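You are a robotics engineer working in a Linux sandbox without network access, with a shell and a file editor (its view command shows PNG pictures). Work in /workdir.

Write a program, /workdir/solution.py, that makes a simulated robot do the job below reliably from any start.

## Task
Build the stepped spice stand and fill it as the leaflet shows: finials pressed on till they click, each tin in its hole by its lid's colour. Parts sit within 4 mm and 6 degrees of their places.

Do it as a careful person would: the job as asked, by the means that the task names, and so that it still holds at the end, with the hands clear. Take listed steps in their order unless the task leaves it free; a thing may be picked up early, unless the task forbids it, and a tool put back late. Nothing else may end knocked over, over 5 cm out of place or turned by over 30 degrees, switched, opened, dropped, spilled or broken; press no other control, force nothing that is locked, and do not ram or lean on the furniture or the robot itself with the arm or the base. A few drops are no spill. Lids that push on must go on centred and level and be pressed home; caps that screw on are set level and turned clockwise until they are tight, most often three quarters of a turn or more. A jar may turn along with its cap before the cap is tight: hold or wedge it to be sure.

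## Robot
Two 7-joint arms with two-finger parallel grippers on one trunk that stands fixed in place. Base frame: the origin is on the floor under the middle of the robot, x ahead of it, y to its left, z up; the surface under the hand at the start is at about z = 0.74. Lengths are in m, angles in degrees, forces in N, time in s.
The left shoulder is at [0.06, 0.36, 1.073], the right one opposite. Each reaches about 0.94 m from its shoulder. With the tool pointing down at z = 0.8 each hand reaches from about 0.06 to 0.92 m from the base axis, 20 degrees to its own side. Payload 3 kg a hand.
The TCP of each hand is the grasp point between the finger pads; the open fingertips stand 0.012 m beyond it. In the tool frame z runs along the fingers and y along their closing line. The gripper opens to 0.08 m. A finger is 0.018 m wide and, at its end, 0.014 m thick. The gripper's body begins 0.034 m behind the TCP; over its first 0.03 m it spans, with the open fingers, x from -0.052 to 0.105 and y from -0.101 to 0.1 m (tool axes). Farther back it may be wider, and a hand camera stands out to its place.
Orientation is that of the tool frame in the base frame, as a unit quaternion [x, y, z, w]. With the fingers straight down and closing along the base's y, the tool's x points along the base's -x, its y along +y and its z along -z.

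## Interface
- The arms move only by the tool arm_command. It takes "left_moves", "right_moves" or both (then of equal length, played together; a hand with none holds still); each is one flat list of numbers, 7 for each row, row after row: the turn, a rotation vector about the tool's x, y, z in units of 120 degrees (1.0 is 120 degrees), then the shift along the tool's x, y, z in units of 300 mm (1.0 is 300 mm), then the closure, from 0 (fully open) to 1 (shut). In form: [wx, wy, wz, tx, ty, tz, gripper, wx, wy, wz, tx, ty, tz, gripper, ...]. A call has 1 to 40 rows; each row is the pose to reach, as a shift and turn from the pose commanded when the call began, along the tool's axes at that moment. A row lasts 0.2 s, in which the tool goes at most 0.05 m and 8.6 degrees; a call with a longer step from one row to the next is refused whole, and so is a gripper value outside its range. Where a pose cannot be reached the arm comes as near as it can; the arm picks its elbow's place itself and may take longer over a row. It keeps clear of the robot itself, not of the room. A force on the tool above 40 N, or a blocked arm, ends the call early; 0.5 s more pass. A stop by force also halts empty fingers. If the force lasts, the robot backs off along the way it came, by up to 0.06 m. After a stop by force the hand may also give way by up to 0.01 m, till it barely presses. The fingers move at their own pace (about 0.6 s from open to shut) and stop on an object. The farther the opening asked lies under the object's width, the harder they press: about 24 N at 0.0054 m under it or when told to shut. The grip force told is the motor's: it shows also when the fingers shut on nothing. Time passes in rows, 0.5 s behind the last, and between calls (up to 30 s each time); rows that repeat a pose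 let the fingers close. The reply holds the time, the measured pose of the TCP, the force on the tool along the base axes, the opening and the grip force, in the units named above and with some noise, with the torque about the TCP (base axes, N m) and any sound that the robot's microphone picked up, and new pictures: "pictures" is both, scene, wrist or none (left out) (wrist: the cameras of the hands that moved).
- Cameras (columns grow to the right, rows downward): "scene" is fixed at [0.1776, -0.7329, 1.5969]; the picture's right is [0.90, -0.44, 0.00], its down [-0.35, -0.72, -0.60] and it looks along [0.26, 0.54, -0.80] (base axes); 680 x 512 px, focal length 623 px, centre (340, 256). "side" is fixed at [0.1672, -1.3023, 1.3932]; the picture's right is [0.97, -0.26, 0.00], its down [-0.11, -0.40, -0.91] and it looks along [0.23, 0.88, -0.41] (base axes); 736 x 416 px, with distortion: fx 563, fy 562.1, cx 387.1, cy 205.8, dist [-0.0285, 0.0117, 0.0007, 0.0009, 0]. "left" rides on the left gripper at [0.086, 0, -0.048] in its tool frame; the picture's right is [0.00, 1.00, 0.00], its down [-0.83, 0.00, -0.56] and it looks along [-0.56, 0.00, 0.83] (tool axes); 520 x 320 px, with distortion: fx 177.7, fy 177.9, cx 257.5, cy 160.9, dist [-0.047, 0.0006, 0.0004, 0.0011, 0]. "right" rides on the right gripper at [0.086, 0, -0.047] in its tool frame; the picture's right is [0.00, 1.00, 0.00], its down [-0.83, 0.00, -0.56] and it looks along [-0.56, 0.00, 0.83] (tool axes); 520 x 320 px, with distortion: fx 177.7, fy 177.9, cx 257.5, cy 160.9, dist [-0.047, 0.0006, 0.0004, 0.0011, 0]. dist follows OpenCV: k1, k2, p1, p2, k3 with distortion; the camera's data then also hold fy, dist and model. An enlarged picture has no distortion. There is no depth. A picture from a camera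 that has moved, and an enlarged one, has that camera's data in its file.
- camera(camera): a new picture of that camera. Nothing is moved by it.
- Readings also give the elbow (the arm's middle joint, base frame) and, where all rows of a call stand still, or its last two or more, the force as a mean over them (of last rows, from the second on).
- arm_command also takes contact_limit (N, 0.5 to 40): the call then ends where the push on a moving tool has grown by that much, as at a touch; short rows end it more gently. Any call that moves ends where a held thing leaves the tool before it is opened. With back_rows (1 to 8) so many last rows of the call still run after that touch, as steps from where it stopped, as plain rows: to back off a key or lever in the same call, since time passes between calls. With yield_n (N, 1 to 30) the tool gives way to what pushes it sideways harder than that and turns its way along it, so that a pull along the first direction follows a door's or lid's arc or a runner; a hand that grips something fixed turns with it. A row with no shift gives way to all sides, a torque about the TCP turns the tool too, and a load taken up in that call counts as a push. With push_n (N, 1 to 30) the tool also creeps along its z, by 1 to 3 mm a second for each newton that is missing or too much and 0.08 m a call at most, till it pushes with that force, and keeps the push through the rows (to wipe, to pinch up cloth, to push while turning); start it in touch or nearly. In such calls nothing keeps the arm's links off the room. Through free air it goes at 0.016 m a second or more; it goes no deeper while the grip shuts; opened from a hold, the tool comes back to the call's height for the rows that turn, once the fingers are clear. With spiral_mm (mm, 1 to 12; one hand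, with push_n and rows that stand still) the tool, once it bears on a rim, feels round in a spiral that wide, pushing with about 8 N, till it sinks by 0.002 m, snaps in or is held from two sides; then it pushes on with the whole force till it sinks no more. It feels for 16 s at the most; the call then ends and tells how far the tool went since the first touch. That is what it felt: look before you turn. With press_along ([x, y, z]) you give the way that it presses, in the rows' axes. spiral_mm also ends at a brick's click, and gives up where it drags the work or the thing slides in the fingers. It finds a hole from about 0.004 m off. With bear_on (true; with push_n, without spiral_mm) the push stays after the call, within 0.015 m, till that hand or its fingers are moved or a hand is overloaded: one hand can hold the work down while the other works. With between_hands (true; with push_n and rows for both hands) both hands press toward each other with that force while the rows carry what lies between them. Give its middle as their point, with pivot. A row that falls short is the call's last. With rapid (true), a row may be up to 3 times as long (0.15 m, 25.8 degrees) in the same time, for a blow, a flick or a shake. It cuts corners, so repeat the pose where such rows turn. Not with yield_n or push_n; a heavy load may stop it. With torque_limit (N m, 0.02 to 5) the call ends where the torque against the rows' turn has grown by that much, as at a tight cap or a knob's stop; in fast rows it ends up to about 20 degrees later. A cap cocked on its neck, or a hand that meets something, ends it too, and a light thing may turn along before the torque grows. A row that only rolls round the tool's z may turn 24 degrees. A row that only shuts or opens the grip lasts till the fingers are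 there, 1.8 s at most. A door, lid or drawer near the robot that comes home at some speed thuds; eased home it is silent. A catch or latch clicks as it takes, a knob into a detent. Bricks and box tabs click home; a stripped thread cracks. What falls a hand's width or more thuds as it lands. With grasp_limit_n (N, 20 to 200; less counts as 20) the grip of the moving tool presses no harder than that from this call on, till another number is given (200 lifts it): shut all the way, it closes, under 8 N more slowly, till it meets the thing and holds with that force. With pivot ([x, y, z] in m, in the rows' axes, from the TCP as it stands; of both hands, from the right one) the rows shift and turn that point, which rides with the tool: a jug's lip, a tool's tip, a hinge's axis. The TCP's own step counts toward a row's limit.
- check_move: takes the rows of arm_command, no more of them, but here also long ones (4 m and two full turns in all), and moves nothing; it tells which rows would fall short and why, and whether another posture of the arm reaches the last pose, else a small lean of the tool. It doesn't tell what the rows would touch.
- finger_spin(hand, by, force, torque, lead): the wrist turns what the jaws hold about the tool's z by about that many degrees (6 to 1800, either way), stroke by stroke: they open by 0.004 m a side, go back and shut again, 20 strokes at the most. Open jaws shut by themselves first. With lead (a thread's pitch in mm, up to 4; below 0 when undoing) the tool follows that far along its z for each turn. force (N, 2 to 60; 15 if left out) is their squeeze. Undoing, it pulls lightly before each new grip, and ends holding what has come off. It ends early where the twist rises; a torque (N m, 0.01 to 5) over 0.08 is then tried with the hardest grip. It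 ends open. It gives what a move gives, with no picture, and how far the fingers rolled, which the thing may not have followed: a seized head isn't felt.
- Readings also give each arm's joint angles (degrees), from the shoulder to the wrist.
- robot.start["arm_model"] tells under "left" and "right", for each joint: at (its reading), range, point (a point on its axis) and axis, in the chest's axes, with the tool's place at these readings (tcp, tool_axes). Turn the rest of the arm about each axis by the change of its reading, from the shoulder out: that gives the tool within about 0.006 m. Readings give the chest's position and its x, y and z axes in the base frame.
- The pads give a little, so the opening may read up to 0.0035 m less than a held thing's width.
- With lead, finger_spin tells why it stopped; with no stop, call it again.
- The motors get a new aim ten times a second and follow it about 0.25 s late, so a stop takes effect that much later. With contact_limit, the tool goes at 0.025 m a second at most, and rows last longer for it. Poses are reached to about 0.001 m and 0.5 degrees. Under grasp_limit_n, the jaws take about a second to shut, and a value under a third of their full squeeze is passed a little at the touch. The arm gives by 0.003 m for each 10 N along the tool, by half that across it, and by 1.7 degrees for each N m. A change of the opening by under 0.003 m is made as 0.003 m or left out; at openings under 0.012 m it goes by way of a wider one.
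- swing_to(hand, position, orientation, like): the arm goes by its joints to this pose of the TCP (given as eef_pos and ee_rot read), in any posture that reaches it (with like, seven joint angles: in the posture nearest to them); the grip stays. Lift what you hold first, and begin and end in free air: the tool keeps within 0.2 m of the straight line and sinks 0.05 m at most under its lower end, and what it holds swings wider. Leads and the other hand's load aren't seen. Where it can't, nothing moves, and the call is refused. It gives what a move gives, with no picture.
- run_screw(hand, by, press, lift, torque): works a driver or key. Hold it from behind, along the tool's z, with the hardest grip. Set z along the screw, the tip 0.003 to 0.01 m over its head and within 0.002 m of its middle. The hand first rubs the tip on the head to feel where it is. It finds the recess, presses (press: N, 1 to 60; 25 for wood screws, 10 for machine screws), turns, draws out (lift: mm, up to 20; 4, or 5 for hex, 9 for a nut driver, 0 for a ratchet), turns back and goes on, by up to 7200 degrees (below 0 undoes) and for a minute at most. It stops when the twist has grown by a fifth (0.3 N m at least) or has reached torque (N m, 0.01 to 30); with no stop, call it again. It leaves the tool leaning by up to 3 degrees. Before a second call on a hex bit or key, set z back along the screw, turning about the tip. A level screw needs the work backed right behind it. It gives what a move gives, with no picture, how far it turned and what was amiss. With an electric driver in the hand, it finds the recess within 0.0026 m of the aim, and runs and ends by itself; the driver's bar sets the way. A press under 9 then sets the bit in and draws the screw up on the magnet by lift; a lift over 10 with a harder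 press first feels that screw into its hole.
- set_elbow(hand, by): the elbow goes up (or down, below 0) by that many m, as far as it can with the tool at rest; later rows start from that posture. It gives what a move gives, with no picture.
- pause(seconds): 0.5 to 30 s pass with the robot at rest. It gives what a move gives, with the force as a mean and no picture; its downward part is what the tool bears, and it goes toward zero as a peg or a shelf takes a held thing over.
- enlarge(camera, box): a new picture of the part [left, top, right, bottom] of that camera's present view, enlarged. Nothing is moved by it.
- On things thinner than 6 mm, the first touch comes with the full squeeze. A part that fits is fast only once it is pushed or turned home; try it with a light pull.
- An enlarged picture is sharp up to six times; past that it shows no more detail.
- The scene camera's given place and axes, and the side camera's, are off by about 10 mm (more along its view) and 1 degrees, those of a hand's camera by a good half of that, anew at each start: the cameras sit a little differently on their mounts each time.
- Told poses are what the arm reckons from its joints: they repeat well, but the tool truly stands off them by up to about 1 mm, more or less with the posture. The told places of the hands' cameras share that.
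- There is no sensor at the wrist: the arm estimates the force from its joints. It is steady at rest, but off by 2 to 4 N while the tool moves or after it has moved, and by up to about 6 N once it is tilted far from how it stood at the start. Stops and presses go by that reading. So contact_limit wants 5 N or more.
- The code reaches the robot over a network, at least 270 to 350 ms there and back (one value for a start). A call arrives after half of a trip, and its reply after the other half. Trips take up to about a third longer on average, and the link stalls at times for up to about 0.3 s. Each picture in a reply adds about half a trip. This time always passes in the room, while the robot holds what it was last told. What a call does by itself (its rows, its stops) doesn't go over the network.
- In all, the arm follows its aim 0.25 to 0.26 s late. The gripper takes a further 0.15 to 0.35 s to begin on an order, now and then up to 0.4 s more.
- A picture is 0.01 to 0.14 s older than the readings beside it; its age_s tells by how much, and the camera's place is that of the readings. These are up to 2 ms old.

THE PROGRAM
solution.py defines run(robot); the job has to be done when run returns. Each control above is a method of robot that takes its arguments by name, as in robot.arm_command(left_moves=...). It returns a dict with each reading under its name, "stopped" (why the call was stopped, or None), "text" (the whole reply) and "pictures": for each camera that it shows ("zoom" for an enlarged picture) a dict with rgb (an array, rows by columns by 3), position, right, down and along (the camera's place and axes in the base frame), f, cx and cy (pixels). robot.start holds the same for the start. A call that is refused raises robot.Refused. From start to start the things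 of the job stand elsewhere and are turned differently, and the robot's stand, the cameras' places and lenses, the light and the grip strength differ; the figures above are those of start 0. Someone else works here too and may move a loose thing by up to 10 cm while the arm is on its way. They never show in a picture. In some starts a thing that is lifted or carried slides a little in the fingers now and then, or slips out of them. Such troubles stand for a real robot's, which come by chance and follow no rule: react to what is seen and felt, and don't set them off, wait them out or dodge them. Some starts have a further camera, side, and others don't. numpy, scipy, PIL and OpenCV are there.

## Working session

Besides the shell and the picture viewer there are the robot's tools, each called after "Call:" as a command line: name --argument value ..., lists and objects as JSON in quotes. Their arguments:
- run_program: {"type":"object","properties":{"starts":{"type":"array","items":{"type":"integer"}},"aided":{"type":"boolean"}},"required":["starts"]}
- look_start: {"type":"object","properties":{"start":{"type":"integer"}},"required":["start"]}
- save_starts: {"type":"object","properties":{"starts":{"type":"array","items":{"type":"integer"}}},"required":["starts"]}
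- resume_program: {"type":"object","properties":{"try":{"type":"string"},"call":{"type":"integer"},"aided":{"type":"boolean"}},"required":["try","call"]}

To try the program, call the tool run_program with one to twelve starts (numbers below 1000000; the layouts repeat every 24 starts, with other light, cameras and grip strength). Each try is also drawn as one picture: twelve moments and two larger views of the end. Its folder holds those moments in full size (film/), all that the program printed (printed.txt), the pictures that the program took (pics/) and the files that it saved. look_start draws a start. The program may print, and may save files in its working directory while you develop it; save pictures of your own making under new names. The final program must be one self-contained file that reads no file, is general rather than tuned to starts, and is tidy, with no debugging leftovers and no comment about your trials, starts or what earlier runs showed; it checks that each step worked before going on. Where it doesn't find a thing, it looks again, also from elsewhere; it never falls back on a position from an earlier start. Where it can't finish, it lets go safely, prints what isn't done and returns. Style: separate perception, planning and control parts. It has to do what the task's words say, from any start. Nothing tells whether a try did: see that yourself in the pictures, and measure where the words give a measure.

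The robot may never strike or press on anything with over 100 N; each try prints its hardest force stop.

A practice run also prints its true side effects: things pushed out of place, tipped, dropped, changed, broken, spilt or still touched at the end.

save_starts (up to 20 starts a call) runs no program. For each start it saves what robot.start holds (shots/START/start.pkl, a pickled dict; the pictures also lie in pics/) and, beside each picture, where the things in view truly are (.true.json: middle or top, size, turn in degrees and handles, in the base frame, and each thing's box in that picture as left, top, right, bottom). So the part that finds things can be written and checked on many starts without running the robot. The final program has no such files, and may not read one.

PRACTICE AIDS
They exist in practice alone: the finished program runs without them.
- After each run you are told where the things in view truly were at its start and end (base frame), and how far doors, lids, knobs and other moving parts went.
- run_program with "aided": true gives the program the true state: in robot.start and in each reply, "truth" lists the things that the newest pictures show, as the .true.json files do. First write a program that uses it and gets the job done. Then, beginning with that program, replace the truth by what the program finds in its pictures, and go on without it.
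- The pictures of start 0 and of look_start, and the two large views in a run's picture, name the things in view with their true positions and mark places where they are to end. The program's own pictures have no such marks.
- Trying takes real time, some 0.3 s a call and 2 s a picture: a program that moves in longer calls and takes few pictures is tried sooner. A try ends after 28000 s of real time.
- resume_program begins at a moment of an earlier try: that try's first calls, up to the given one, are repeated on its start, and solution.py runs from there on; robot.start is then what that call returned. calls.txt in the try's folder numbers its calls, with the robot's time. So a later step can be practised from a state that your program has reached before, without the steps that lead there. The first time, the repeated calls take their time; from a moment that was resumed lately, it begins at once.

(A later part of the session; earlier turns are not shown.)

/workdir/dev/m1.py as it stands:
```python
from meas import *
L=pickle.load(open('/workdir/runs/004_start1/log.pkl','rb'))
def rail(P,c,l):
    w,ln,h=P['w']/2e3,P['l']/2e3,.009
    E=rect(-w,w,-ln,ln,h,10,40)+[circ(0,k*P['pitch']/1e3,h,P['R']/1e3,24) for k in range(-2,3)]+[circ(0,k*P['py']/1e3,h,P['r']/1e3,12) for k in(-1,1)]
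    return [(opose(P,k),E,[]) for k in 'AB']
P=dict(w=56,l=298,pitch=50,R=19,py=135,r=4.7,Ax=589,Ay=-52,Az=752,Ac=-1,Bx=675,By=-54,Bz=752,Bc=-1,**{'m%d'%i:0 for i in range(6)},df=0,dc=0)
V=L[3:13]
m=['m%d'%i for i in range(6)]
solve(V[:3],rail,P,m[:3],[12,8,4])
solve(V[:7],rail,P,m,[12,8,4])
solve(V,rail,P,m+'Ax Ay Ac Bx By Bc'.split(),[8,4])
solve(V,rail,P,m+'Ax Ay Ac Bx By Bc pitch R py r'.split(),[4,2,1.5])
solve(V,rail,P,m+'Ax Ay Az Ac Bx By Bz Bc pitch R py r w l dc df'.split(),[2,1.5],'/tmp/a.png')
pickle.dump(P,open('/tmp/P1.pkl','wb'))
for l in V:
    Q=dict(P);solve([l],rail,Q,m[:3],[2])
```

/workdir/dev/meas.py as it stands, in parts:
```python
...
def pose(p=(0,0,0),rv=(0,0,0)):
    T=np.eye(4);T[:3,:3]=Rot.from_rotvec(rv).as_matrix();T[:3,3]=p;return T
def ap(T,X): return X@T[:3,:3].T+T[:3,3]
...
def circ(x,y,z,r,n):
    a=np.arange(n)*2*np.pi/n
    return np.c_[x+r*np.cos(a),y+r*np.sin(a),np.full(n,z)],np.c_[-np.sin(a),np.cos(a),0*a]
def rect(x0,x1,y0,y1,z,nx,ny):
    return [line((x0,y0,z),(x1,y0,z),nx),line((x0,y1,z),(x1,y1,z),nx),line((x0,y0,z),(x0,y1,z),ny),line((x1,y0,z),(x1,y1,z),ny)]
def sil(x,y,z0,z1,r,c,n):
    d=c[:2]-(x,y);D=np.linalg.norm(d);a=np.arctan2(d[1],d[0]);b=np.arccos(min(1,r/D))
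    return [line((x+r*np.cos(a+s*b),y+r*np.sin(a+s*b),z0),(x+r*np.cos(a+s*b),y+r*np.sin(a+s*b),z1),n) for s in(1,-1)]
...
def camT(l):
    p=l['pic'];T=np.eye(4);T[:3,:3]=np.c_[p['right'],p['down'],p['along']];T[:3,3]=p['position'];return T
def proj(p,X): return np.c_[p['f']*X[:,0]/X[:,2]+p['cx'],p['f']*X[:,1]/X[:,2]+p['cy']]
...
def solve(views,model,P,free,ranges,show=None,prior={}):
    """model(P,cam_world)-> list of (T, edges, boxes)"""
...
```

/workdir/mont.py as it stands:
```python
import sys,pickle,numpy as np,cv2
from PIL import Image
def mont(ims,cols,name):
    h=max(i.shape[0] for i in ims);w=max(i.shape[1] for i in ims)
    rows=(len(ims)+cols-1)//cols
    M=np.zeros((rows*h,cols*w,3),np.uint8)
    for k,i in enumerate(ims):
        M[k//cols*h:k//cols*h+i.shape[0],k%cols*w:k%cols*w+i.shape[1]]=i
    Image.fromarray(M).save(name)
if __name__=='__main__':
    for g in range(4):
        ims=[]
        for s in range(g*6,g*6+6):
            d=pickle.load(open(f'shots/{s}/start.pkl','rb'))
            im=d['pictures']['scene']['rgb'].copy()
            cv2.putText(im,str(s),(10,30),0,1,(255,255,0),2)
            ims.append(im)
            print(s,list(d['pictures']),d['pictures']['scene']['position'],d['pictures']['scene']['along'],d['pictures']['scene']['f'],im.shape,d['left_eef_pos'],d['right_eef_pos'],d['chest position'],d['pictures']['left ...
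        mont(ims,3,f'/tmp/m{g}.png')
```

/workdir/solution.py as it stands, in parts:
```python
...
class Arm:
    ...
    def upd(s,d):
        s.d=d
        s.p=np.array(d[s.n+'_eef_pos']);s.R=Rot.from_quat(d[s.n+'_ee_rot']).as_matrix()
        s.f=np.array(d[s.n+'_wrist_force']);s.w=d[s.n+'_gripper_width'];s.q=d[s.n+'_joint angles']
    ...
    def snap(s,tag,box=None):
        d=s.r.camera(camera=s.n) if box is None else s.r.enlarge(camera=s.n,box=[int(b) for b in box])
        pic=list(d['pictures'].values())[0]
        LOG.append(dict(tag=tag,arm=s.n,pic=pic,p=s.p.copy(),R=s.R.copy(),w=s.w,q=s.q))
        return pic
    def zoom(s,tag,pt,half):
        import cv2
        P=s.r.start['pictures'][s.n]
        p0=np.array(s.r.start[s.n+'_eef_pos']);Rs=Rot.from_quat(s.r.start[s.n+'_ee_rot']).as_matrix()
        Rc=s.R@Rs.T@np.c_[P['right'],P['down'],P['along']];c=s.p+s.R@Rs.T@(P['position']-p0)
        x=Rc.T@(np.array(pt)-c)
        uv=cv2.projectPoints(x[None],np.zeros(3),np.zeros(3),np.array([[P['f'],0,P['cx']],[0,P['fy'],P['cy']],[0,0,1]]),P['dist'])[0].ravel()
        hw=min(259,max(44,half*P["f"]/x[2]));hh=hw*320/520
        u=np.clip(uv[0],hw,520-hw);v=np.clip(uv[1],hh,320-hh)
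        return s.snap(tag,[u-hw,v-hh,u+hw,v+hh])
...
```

View /tmp/a.png

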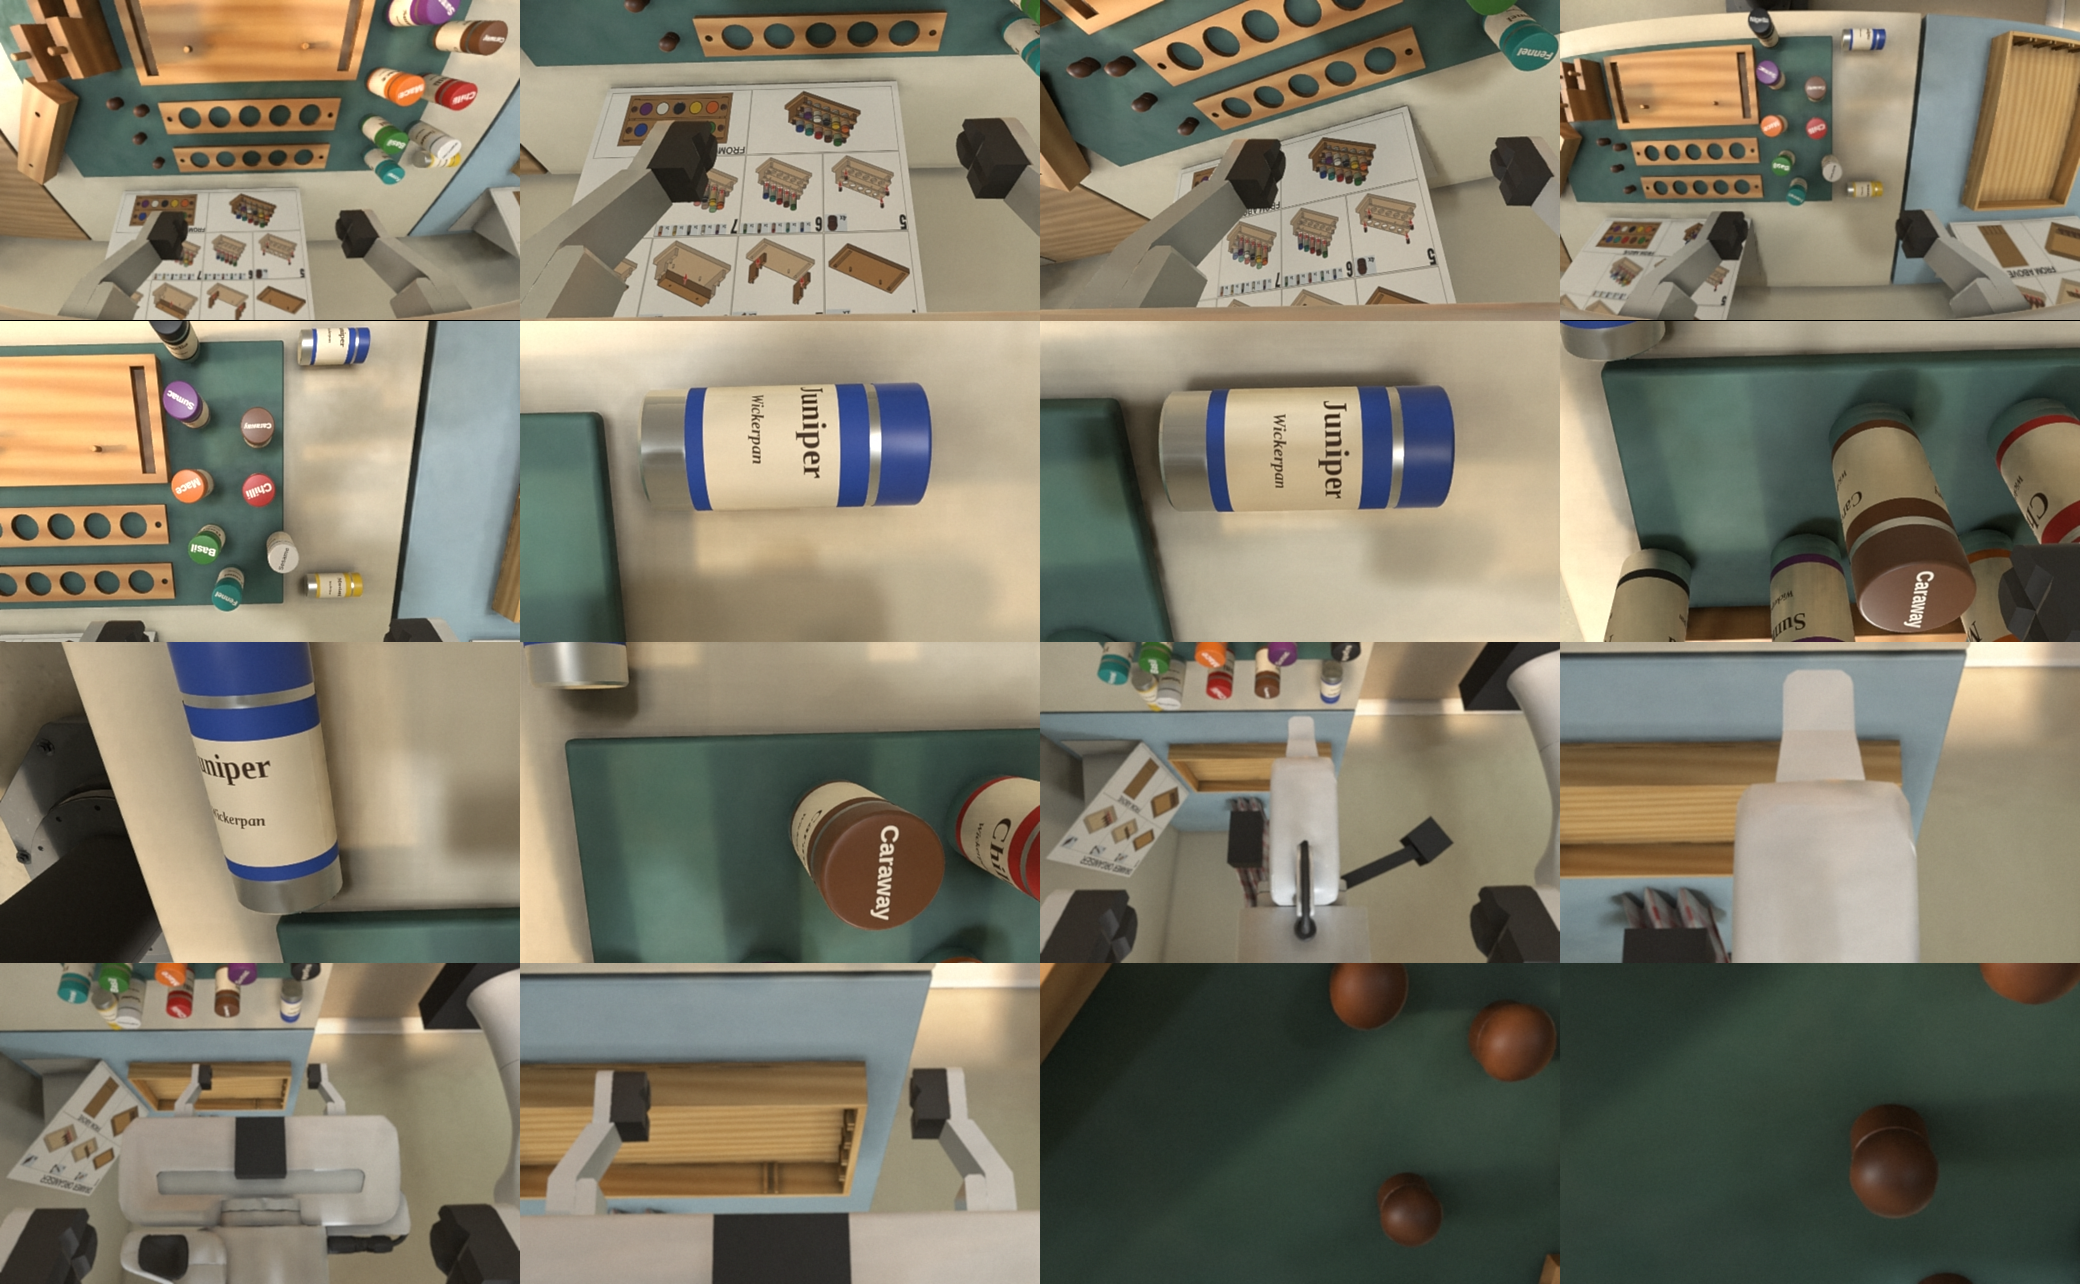

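```bash
cd /workdir/dev; cat > m3.py <<'E'
from meas import *
from PIL import Image
exec(open('m1.py').read().split('P=dict(w')[0])
L=pickle.load(open('/workdir/runs/006_start14/log.pkl','rb'))
m=['m%d'%i for i in range(6)];M={}
for arm,V in(('left',L[0:5]),('right',L[19:23])):
    P=dict(w=56,l=298,pitch=51,R=19,py=137,r=4.5,Ax=668,Ay=-11,Az=751.7,Ac=1,Bx=754,By=-10,Bz=751.7,Bc=1,**{k:0 for k in m},df=0,dc=-.5)
    solve(V,rail,P,m[:3],[14,10,6,4]);solve(V,rail,P,m+'Ax Ay Ac Bx By Bc'.split(),[8,4,2]);solve(V,rail,P,m+'Ax Ay Ac Bx By Bc Az Bz'.split(),[2,1.5])
    M[arm]={k:P[k] for k in m+['dc']}
pickle.dump(M,open('/tmp/M14.pkl','wb'))
def C(l):
    P=M[l['arm']];return camT(l)@pose([P['m%d'%i]*1e-3 for i in range(3)],np.radians([P['m%d'%i] for i in range(3,6)]))
def ortho(l,o,ex,ey,w,h,res):
    u,v=np.meshgrid(np.arange(w),np.arange(h));X=np.array(o)+res*(u.reshape(-1,1)*np.array(ex)+v.reshape(-1,1)*np.array(ey))
    uv=(proj(l['pic'],ap(np.linalg.inv(C(l)),X))-.5).astype(np.float32).reshape(h,w,2)
    return cv2.remap(l['pic']['rgb'],uv[...,0],uv[...,1],cv2.INTER_CUBIC)
def grid(im,step):
    im=im.copy();im[::step,::3]=(0,255,255);im[::3,::step]=(0,255,255);return im
p=L[17]['p'];pl=np.array([.5,.1,1.0])
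a=grid(ortho(L[17],pl+[-.12,0,.14],[1,0,0],[0,0,-1],600,400,.0004),25)
b=grid(ortho(L[18],pl+[-.075,-.009,.06],[1,0,0],[0,0,-1],750,400,.0002),50)
c=grid(ortho(L[15],pl+[-.12,0,.14],[1,0,0],[0,0,-1],600,400,.0004),25)
d=grid(ortho(L[10],[.415,.31,.7583],[0,1,0],[1,0,0],750,400,.00015),1000)
mont([a,b,c,d],2,'/tmp/a.png')
def tin(P,c,l):
    T=pose([P['x']/1e3,P['y']/1e3,P['z']/1e3])@pose(rv=[0,0,np.radians(P['c'])])@pose(rv=[-np.pi/2+np.radians(P['a']),0,0]);cc=ap(np.linalg.inv(T),c)
    E=sil(0,0,-.038,-.028,P['r0']/1e3,cc,8)+sil(0,0,-.026,.022,P['r1']/1e3,cc,30)+sil(0,0,.029,.038,P['r2']/1e3,cc,10)
    def arc(z,r):
        X,t=circ(0,0,z/1e3,r/1e3,48);k=X[:,1]<-.005;return X[k],t[k]
    E+=[arc(P['z%d'%i],P['r1']) for i in range(1,6)]+[arc(P['z6'],P['r2']),arc(P['z7'],P['r2']-.5),arc(P['z0'],P['r0']-.5)]
    return [(T,E,[])]
P=dict(M['left'],x=445,y=359,z=758.3,c=0,a=0,r0=17.5,r1=17.7,r2=18.4,z0=-40,z1=-27,z2=-22,z3=15,z4=23,z5=26,z6=26,z7=40)
solve(L[10:12],tin,P,'x y c'.split(),[12,8,4]);solve(L[10:12],tin,P,'x y c z a r0 r1 r2 z1 z2 z3 z4 z5 z6 z7'.split(),[6,4,2],'/tmp/b.png')
def ray(l,u,v):
    T=C(l);p=l['pic'];return T[:3,3],T[:3,:3]@np.array([(u+.5-p['cx'])/p['f'],(v+.5-p['cy'])/p['f'],1])
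def tri(*r):
    A=sum(np.eye(3)-np.outer(d,d)/(d@d) for o,d in r);b=sum((np.eye(3)-np.outer(d,d)/(d@d))@o for o,d in r);return np.linalg.solve(A,b)
print('leaf corner +y',tri(ray(L[6],895-520,82),ray(L[7],1409-1040,106)))
o,d=ray(L[6],612-520,87);print(o+d*(.742-o[2])/d[2])
print('5',tri(ray(L[6],903-520,215),ray(L[7],1432-1040,259)))
E
python3 m3.py
```

```text
median 0.542128814473027 {'m0': -0.08, 'm1': 10.51, 'm2': 4.04}
median 0.10957958011842361 {'m0': -3.16, 'm1': 9.02, 'm2': 5.12, 'm3': -0.23, 'm4': 0.5, 'm5': 0.6, 'Ax': 667.2, 'Ay': -11.51, 'Ac': 0.84, 'Bx': 753.1, 'By': -10.15, 'Bc': 0.83}
median 0.10254691624707545 {'m0': -3.12, 'm1': 9.1, 'm2': 4.89, 'm3': -0.23, 'm4': 0.49, 'm5': 0.63, 'Ax': 667.17, 'Ay': -11.49, 'Ac': 0.81, 'Bx': 753.09, 'By': -10.2, 'Bc': 0.81, 'Az': 751.98, 'Bz': 751.88}
median 0.6694628601845023 {'m0': -0.46, 'm1': -4.54, 'm2': 7.11}
median 0.1556673414730321 {'m0': -0.82, 'm1': -2.47, 'm2': 8.08, 'm3': 0.43, 'm4': 0.16, 'm5': 0.69, 'Ax': 667.4, 'Ay': -12.49, 'Ac': 0.63, 'Bx': 753.32, 'By': -11.58, 'Bc': 0.63}
median 0.13554159876165578 {'m0': -0.99, 'm1': -2.73, 'm2': 8.71, 'm3': 0.43, 'm4': 0.19, 'm5': 0.63, 'Ax': 667.44, 'Ay': -12.47, 'Ac': 0.7, 'Bx': 753.35, 'By': -11.49, 'Bc': 0.7, 'Az': 750.98, 'Bz': 751.04}
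median 0.6754684685762937 {'x': 445.32, 'y': 358.61, 'c': 1.19}Traceback (most recent call last):
  File "/workdir/dev/m3.py", line 33, in <module>
    solve(L[10:12],tin,P,'x y c'.split(),[12,8,4]);solve(L[10:12],tin,P,'x y c z a r0 r1 r2 z1 z2 z3 z4 z5 z6 z7'.split(),[6,4,2],'/tmp/b.png')
                                                   ~~~~~^^^^^^^^^^^^^^^^^^^^^^^^^^^^^^^^^^^^^^^^^^^^^^^^^^^^^^^^^^^^^^^^^^^^^^^^^^^^^^^^^^^^^^^
  File "/workdir/dev/meas.py", line 69, in solve
    r=least_squares(res,[P[k] for k in free],loss='cauchy',f_scale=max(.25,R/8),max_nfev=12,diff_step=None)
    return func(*args, **kwargs)
    result = trf(vector_fun.fun, vector_fun.jac, x0, f0, J0, lb, ub, ftol, xtol,
                 gtol, max_nfev, x_scale, loss_function, tr_solver,
                 tr_options.copy(), verbose, callback=callback_wrapped)
    return trf_no_bounds(
        fun, jac, x0, f0, J0, ftol, xtol, gtol, max_nfev, x_scale,
        loss_function, tr_solver, tr_options, verbose, callback=callback)
    f_new = fun(x_new)
    self._update_fun()
    ~~~~~~~~~~~~~~~~^^
    self.f = self.fun_wrapped(xp_copy(self.x))
             ~~~~~~~~~~~~~~~~^^^^^^^^^^^^^^^^^
    return np.atleast_1d(self.fun(x))
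                         ~~~~~~~~^^^
    return self.f(x, *self.args, **self.kwargs)
           ~~~~~~^^^^^^^^^^^^^^^^^^^^^^^^^^^^^^
  File "/workdir/dev/meas.py", line 68, in res
    return np.concatenate([((geom(Q,l)[v]-u)*n).sum(1) for l,(v,u,n) in zip(views,M)]+[[(Q[k]-m)/s for k,(m,s) in prior.items()]])
                             ~~~~~~~~~^^^
IndexError: boolean index did not match indexed array along axis 0; size of axis is 260 but size of corresponding boolean axis is 248
```

View /tmp/a.png

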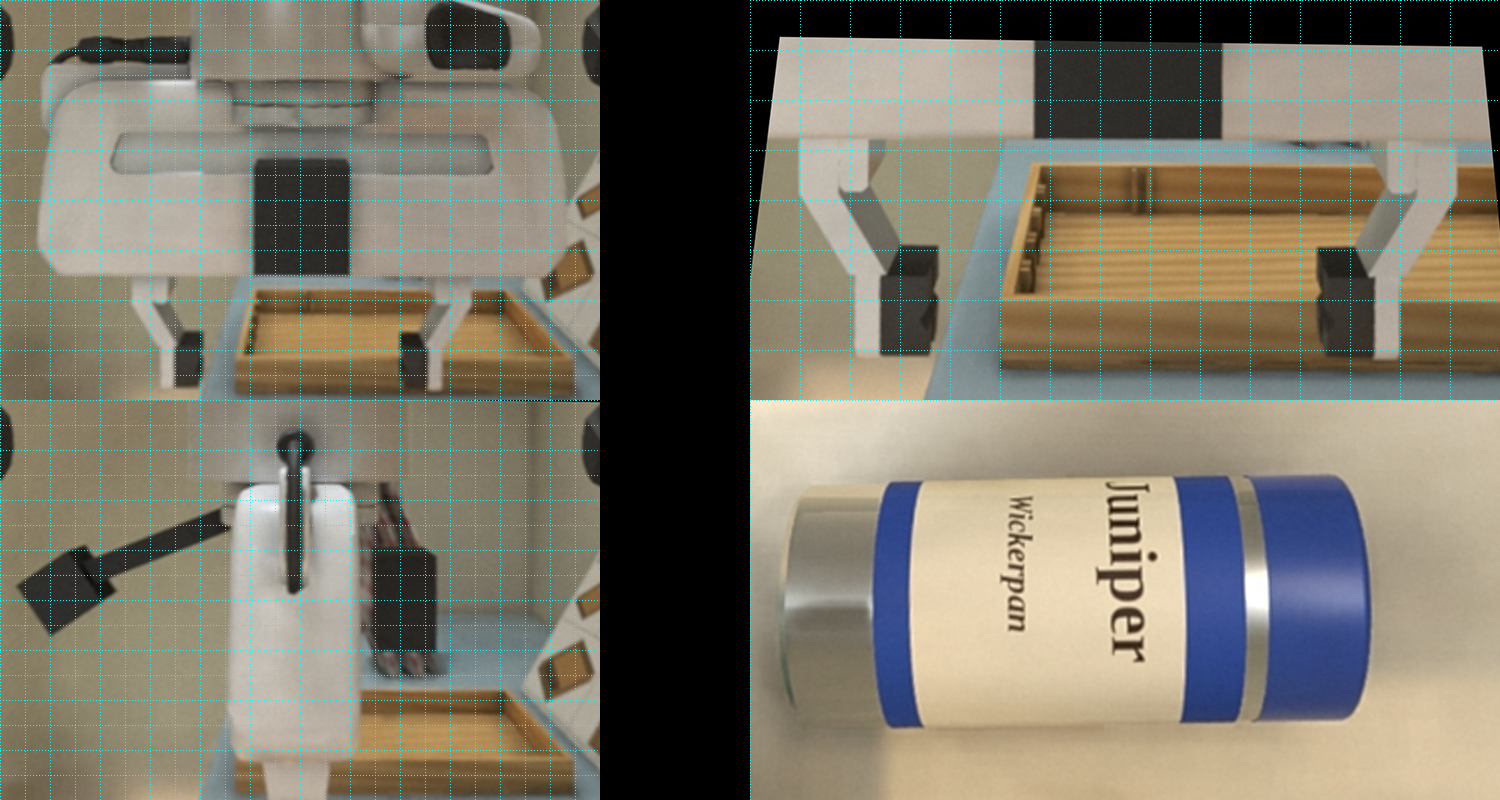

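```bash
cd /workdir/dev; sed -i 's/k=X\[:,1\]<-.005/k=t[:,0]>.3/' m3.py; cat >> m3.py <<'E'
def sph(z,r,c,n=32):
    o=np.array([0,0,z]);d=c-o;D=np.linalg.norm(d);d/=D;a=np.cross(d,[0,0,1.]);a/=np.linalg.norm(a);b=np.cross(d,a)
    t=np.arange(n)[:,None]*2*np.pi/n;rr=r*np.sqrt(1-(r/D)**2)
    X=o+d*r*r/D+rr*(np.cos(t)*a+np.sin(t)*b);T=-np.sin(t)*a+np.cos(t)*b;k=(np.sin(t)[:,0]<.4)
    return X[k],T[k]
o,d=ray(L[25],1893-1560,1172-963);q=o+d*(.768-o[2])/d[2];print(q, tri(ray(L[25],1893-1560,1172-963),ray(L[24],1410-1040,1213-963)))
def fin(P,c,l):
    T=pose([P['x']/1e3,P['y']/1e3,.7511]);cc=ap(np.linalg.inv(T),c)
    X,t=circ(0,0,0,P['r0']/1e3,32);k=t[:,1]<-.3
    X2,t2=circ(0,0,P['h1']/1e3,P['r0']/1e3,32)
    return [(T,[sph(P['h']/1e3,P['r']/1e3,cc),(X[k],t[k]),(X2[k],t2[k])]+sil(0,0,.001,.007,P['r0']/1e3,cc,6),[])]
P=dict(M['right'],x=q[0]*1e3,y=q[1]*1e3,h=17,r=9.5,r0=9,h1=11)
solve(L[24:26],fin,P,'x y h r'.split(),[10,6,4]);solve(L[24:26],fin,P,'x y h r r0 h1'.split(),[6,4,2],'/tmp/c.png')
def riser(P,c,l):
    w,ln,h=.028,.126,.035
    E=rect(-w,w,-ln,ln,h,10,40)+[circ(0,k*P['py']/1e3,h,P['r']/1e3,12) for k in(-1,1)]
    return [(pose([P['Ax']/1e3,P['Ay']/1e3,P['Az']/1e3])@pose(rv=[0,0,np.radians(P['Ac'])])@pose(rv=np.radians([P['Aa'],P['Ab'],0])),E,[])]
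L=pickle.load(open('/workdir/runs/004_start1/log.pkl','rb'));P=pickle.load(open('/tmp/P1.pkl','rb'))
P.update(Ax=503,Ay=-449,Az=751,Ac=-62,Aa=5,Ab=0,py=76.5,r=4.5)
solve(L[19:20],riser,P,'Ax Ay Az Ac Aa Ab'.split(),[20,14,8,4,2]);solve(L[19:20],riser,P,'Ax Ay Az Ac Aa Ab py r'.split(),[3,2],'/tmp/d.png')
a=[np.array(Image.open('/tmp/%s.png'%k)) for k in 'bcd']
mont([a[0][:,:780],a[1][:,780:],a[2]],3,'/tmp/a.png')
E
python3 m3.py | tail -11
```

```text
median 0.13554159876165578 {'m0': -0.99, 'm1': -2.73, 'm2': 8.71, 'm3': 0.43, 'm4': 0.19, 'm5': 0.63, 'Ax': 667.44, 'Ay': -12.47, 'Ac': 0.7, 'Bx': 753.35, 'By': -11.49, 'Bc': 0.7, 'Az': 750.98, 'Bz': 751.04}
median 0.6754684685762937 {'x': 445.32, 'y': 358.61, 'c': 1.19}
median 0.2030222182545749 {'x': 444.96, 'y': 359.0, 'c': 0.94, 'z': 758.28, 'a': 0.27, 'r0': 17.94, 'r1': 18.29, 'r2': 18.17, 'z1': -27.37, 'z2': -22.47, 'z3': 14.51, 'z4': 22.59, 'z5': 25.69, 'z6': 25.66, 'z7': 39.37}
leaf corner +y [0.85552337 0.09956991 0.73679071]
[ 0.85182781 -0.3174681   0.742     ]
5 [0.92261561 0.0860207  0.89699645]
[ 0.70220633 -0.21567332  0.768     ] [ 0.70189058 -0.2157775   0.76834247]
median 0.7811693054215724 {'x': 704.54, 'y': -215.1, 'h': 14.63, 'r': 9.47}
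median 0.14040819150024264 {'x': 704.48, 'y': -215.07, 'h': 14.86, 'r': 9.43, 'r0': 8.65, 'h1': 9.78}
median 0.05779777702815717 {'Ax': 501.83, 'Ay': -446.28, 'Az': 749.62, 'Ac': -61.85, 'Aa': 3.58, 'Ab': 6.19}
median 0.05550424386198384 {'Ax': 501.85, 'Ay': -446.28, 'Az': 749.59, 'Ac': -61.85, 'Aa': 3.56, 'Ab': 6.18, 'py': 76.64, 'r': 4.6}
```

View /tmp/a.png

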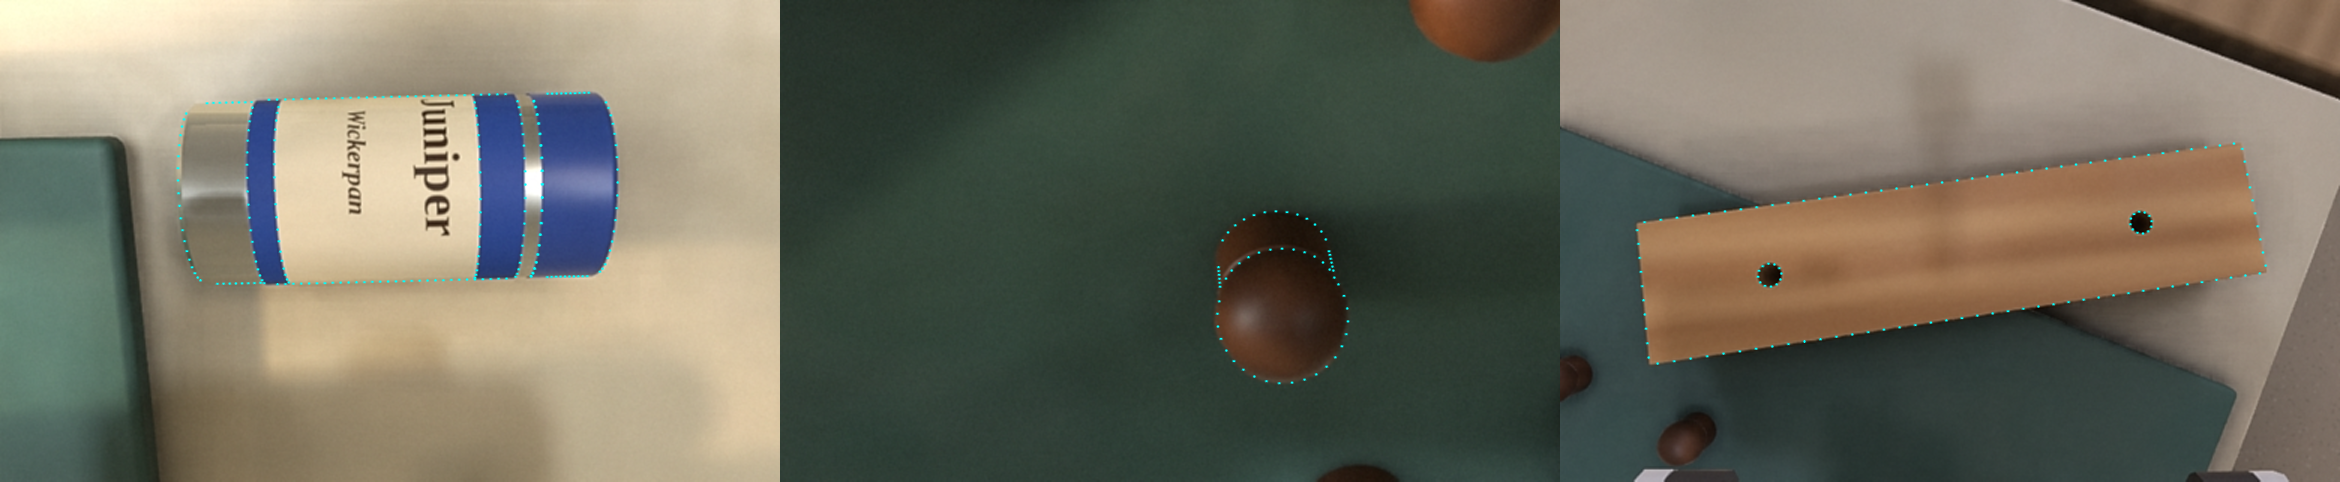

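```bash
cd /workdir
mkdir -p dev/src; cat > dev/src/00_geometry.py <<'E'
"""Build the stepped spice stand and fill it as its leaflet shows.

The file has six parts: geometry, models of the things, perception, planning, control and the job.
Poses are 4 x 4 matrices in the base frame; lengths are in metres and angles in degrees.
"""
from dataclasses import dataclass, field
from functools import cached_property
from itertools import product

import cv2
import numpy as np
from scipy.optimize import linear_sum_assignment
from scipy.spatial.transform import Rotation

# ======================================================================================
# Geometry
# ======================================================================================

MM = 0.001
UP = np.array([0.0, 0.0, 1.0])


def frame(position=(0, 0, 0), rotation=None):
    pose = np.eye(4)
    pose[:3, 3] = position
    if rotation is not None:
        pose[:3, :3] = rotation
    return pose


def shift(x=0.0, y=0.0, z=0.0):
    return frame((x, y, z))


def turn(x=0.0, y=0.0, z=0.0):
    """The pose that turns by the rotation vector (x, y, z)."""
    return frame(rotation=Rotation.from_rotvec([x, y, z], degrees=True).as_matrix())


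def inverse(pose):
    return frame(-pose[:3, :3].T @ pose[:3, 3], pose[:3, :3].T)


def transform(pose, points):
    return np.asarray(points) @ pose[:3, :3].T + pose[:3, 3]


def place_of(pose):
    return pose[:3, 3]


def turn_vector(pose):
    return Rotation.from_matrix(pose[:3, :3]).as_rotvec(degrees=True)


def norm(vectors):
    return np.linalg.norm(vectors, axis=-1)


def unit(vectors):
    return vectors / np.maximum(norm(vectors), 1e-12)[..., None]


def wrap(angle, period=360.0):
    return (angle + period / 2) % period - period / 2


def bearing(vector):
    return float(np.degrees(np.arctan2(vector[1], vector[0])))


def angle_between(a, b):
    return float(np.degrees(np.arccos(np.clip(unit(a) @ unit(b), -1, 1))))


def swing(a, b):
    """The least turn that takes direction a to direction b."""
    return turn(*unit(np.cross(a, b)) * angle_between(a, b))


def lean_of(pose):
    return angle_between(pose[:3, 2], UP)


def heading_of(pose):
    """The turn about the vertical that remains once the pose is set level."""
    return bearing((swing(pose[:3, 2], UP) @ pose)[:3, 0])


def levelled(pose):
    return frame(place_of(pose)) @ turn(z=heading_of(pose))


def pose_gap(a, b):
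    """Distance and angle between two poses."""
    return norm(place_of(a) - place_of(b)), norm(turn_vector(inverse(a) @ b))


FINGERS_DOWN = turn(y=180)


def tool_pose(position, heading, tilt=0.0):
    """Fingers down, the hand's camera looking towards `heading`; `tilt` raises the camera's side."""
    return frame(position) @ turn(z=heading) @ turn(y=tilt) @ FINGERS_DOWN

E
cat > dev/e3.py <<'E'
import pickle
class H:
    def __init__(s,robot,name):
        s.robot=robot;s.name=name;s.read(robot.start);s.aim=s.pose
        s.sh=np.array([.06,.36 if name=='left' else -.36,1.073]);s.mid=-45 if name=='left' else 45
        p=robot.start['pictures'][name];s.lens=p
        s.mount=inverse(s.pose)@frame(p['position'],np.c_[p['right'],p['down'],p['along']])
    def read(s,d): s.pose=frame(d[s.name+'_eef_pos'],Rotation.from_quat(d[s.name+'_ee_rot']).as_matrix())
    def par(s,T):
        A=T@FINGERS_DOWN;az=bearing(place_of(T)-s.sh)+s.mid
        return np.r_[place_of(T),turn_vector(swing(UP,A[:3,2]))[:2],az+wrap(heading_of(A)-az)]
    def go(s,T):
        a,b=s.par(s.aim),s.par(T);n=int(max(norm((b-a)[:3])/.04,norm((b-a)[3:])/7.5))+1
        P=[frame(q[:3])@turn(q[3],q[4])@turn(z=q[5])@FINGERS_DOWN for q in [a+(b-a)*min(1,k/n) for k in range(1,n+2)]]
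        for i in range(0,len(P),20):
            rows=[]
            for Q in P[i:i+20]:
                D=inverse(s.aim)@Q;rows+=[*turn_vector(D)/120,*place_of(D)/.3,0]
            d=s.robot.arm_command(**{s.name+'_moves':[float(x) for x in rows]});s.read(d);s.aim=Q
        g=pose_gap(s.pose,T)
        if g[0]>.003 or d['stopped']: print('short',s.name,g,d['stopped']);s.aim=s.pose
    def reach(s,T):
        v=place_of(T)-.207*T[:3,2]-s.sh;h=v@T[:3,2];return np.hypot(np.sqrt(v@v-h*h)-.088,h)
    def cam(s,c,heading,tilt):
        T=tool_pose((0,0,0),heading,tilt);T[:3,3]=np.array(c)-place_of(T@s.mount)
        while s.reach(T)>.68: T[:2,3]+=.01*unit((s.sh-place_of(T))[:2])
        s.go(T)
    def look(s,tag,pts):
        X=transform(inverse(s.pose@s.mount),pts);x=X[:,:2]/np.maximum(X[:,2:],.01);r=np.minimum(norm(x),2.2)[:,None]
        uv=unit(x)*r*(1+s.lens['dist'][0]*r**2+s.lens['dist'][1]*r**4)*s.lens['f']+[s.lens['cx'],s.lens['cy']]
        lo=np.clip(uv.min(0),0,[500,300]);hi=np.clip(uv.max(0),lo+10,[520,320])
        d=s.robot.enlarge(camera=s.name,box=[int(v) for v in(*lo,*hi)])
        LOG.append(dict(tag=tag,arm=s.name,pic=d['pictures']['zoom'],pose=s.pose,w=.08))
LOG=[]
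def patch(c,a,b,z=0): return np.array(c)+np.array([[i*a,j*b,k] for i in(-1,0,1) for j in(-1,0,1) for k in(0,z)])
def run(robot):
    L=H(robot,'left');R=H(robot,'right')
    P=np.array([t for t in robot.start['truth'] if t['name']=='rack plinth'][0]['centre']);P[2]=.752
    L.go(tool_pose((.42,.5,1.12),0))
    R.cam((.42,-.12,1.22),0,18);R.look('over',patch((.52,-.1,.75),.28,.42))
    for hd,tl,sl in[(-20,10,15),(50,28,0),(110,0,28),(170,22,8)]:
        R.cam(P+.27*UP-.27*np.tan(np.radians(sl))*turn(z=hd)[:3,0],hd,tl);R.look('cal',patch(P+[.02,0,0],.1,.17,.02))
    for y in(-.12,-.36):
        R.cam(P+[.02,y,.37],0,18)
        for x in(-.03,.2): R.look('zone',patch(P+[x,y-.06,0],.13,.22,.06))
    R.cam(P+[.05,-.15,.3],0,0);R.look('leaf',patch(P+[.35,-.12,0],.04,.22,.2));R.look('leaf',patch(P+[.35,-.2,0],.03,.1,.12))
    R.go(tool_pose((.42,-.55,1.12),0))
    for hd,tl,sl in[(20,10,15),(-50,28,0),(-110,0,28),(-170,22,8)]:
        L.cam(P+.27*UP-.27*np.tan(np.radians(sl))*turn(z=hd)[:3,0],hd,tl);L.look('cal',patch(P+[.02,0,0],.1,.17,.02))
    for y in(.17,.38):
        L.cam(P+[.02,y,.39],0,18)
        for x in(-.03,.19): L.look('zone',patch(P+[x,.28,0],.13,.18,.08))
    pickle.dump(LOG,open('log.pkl','wb'))
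E
cat dev/src/00_geometry.py dev/e3.py > solution.py
```

```text
(no output)
```

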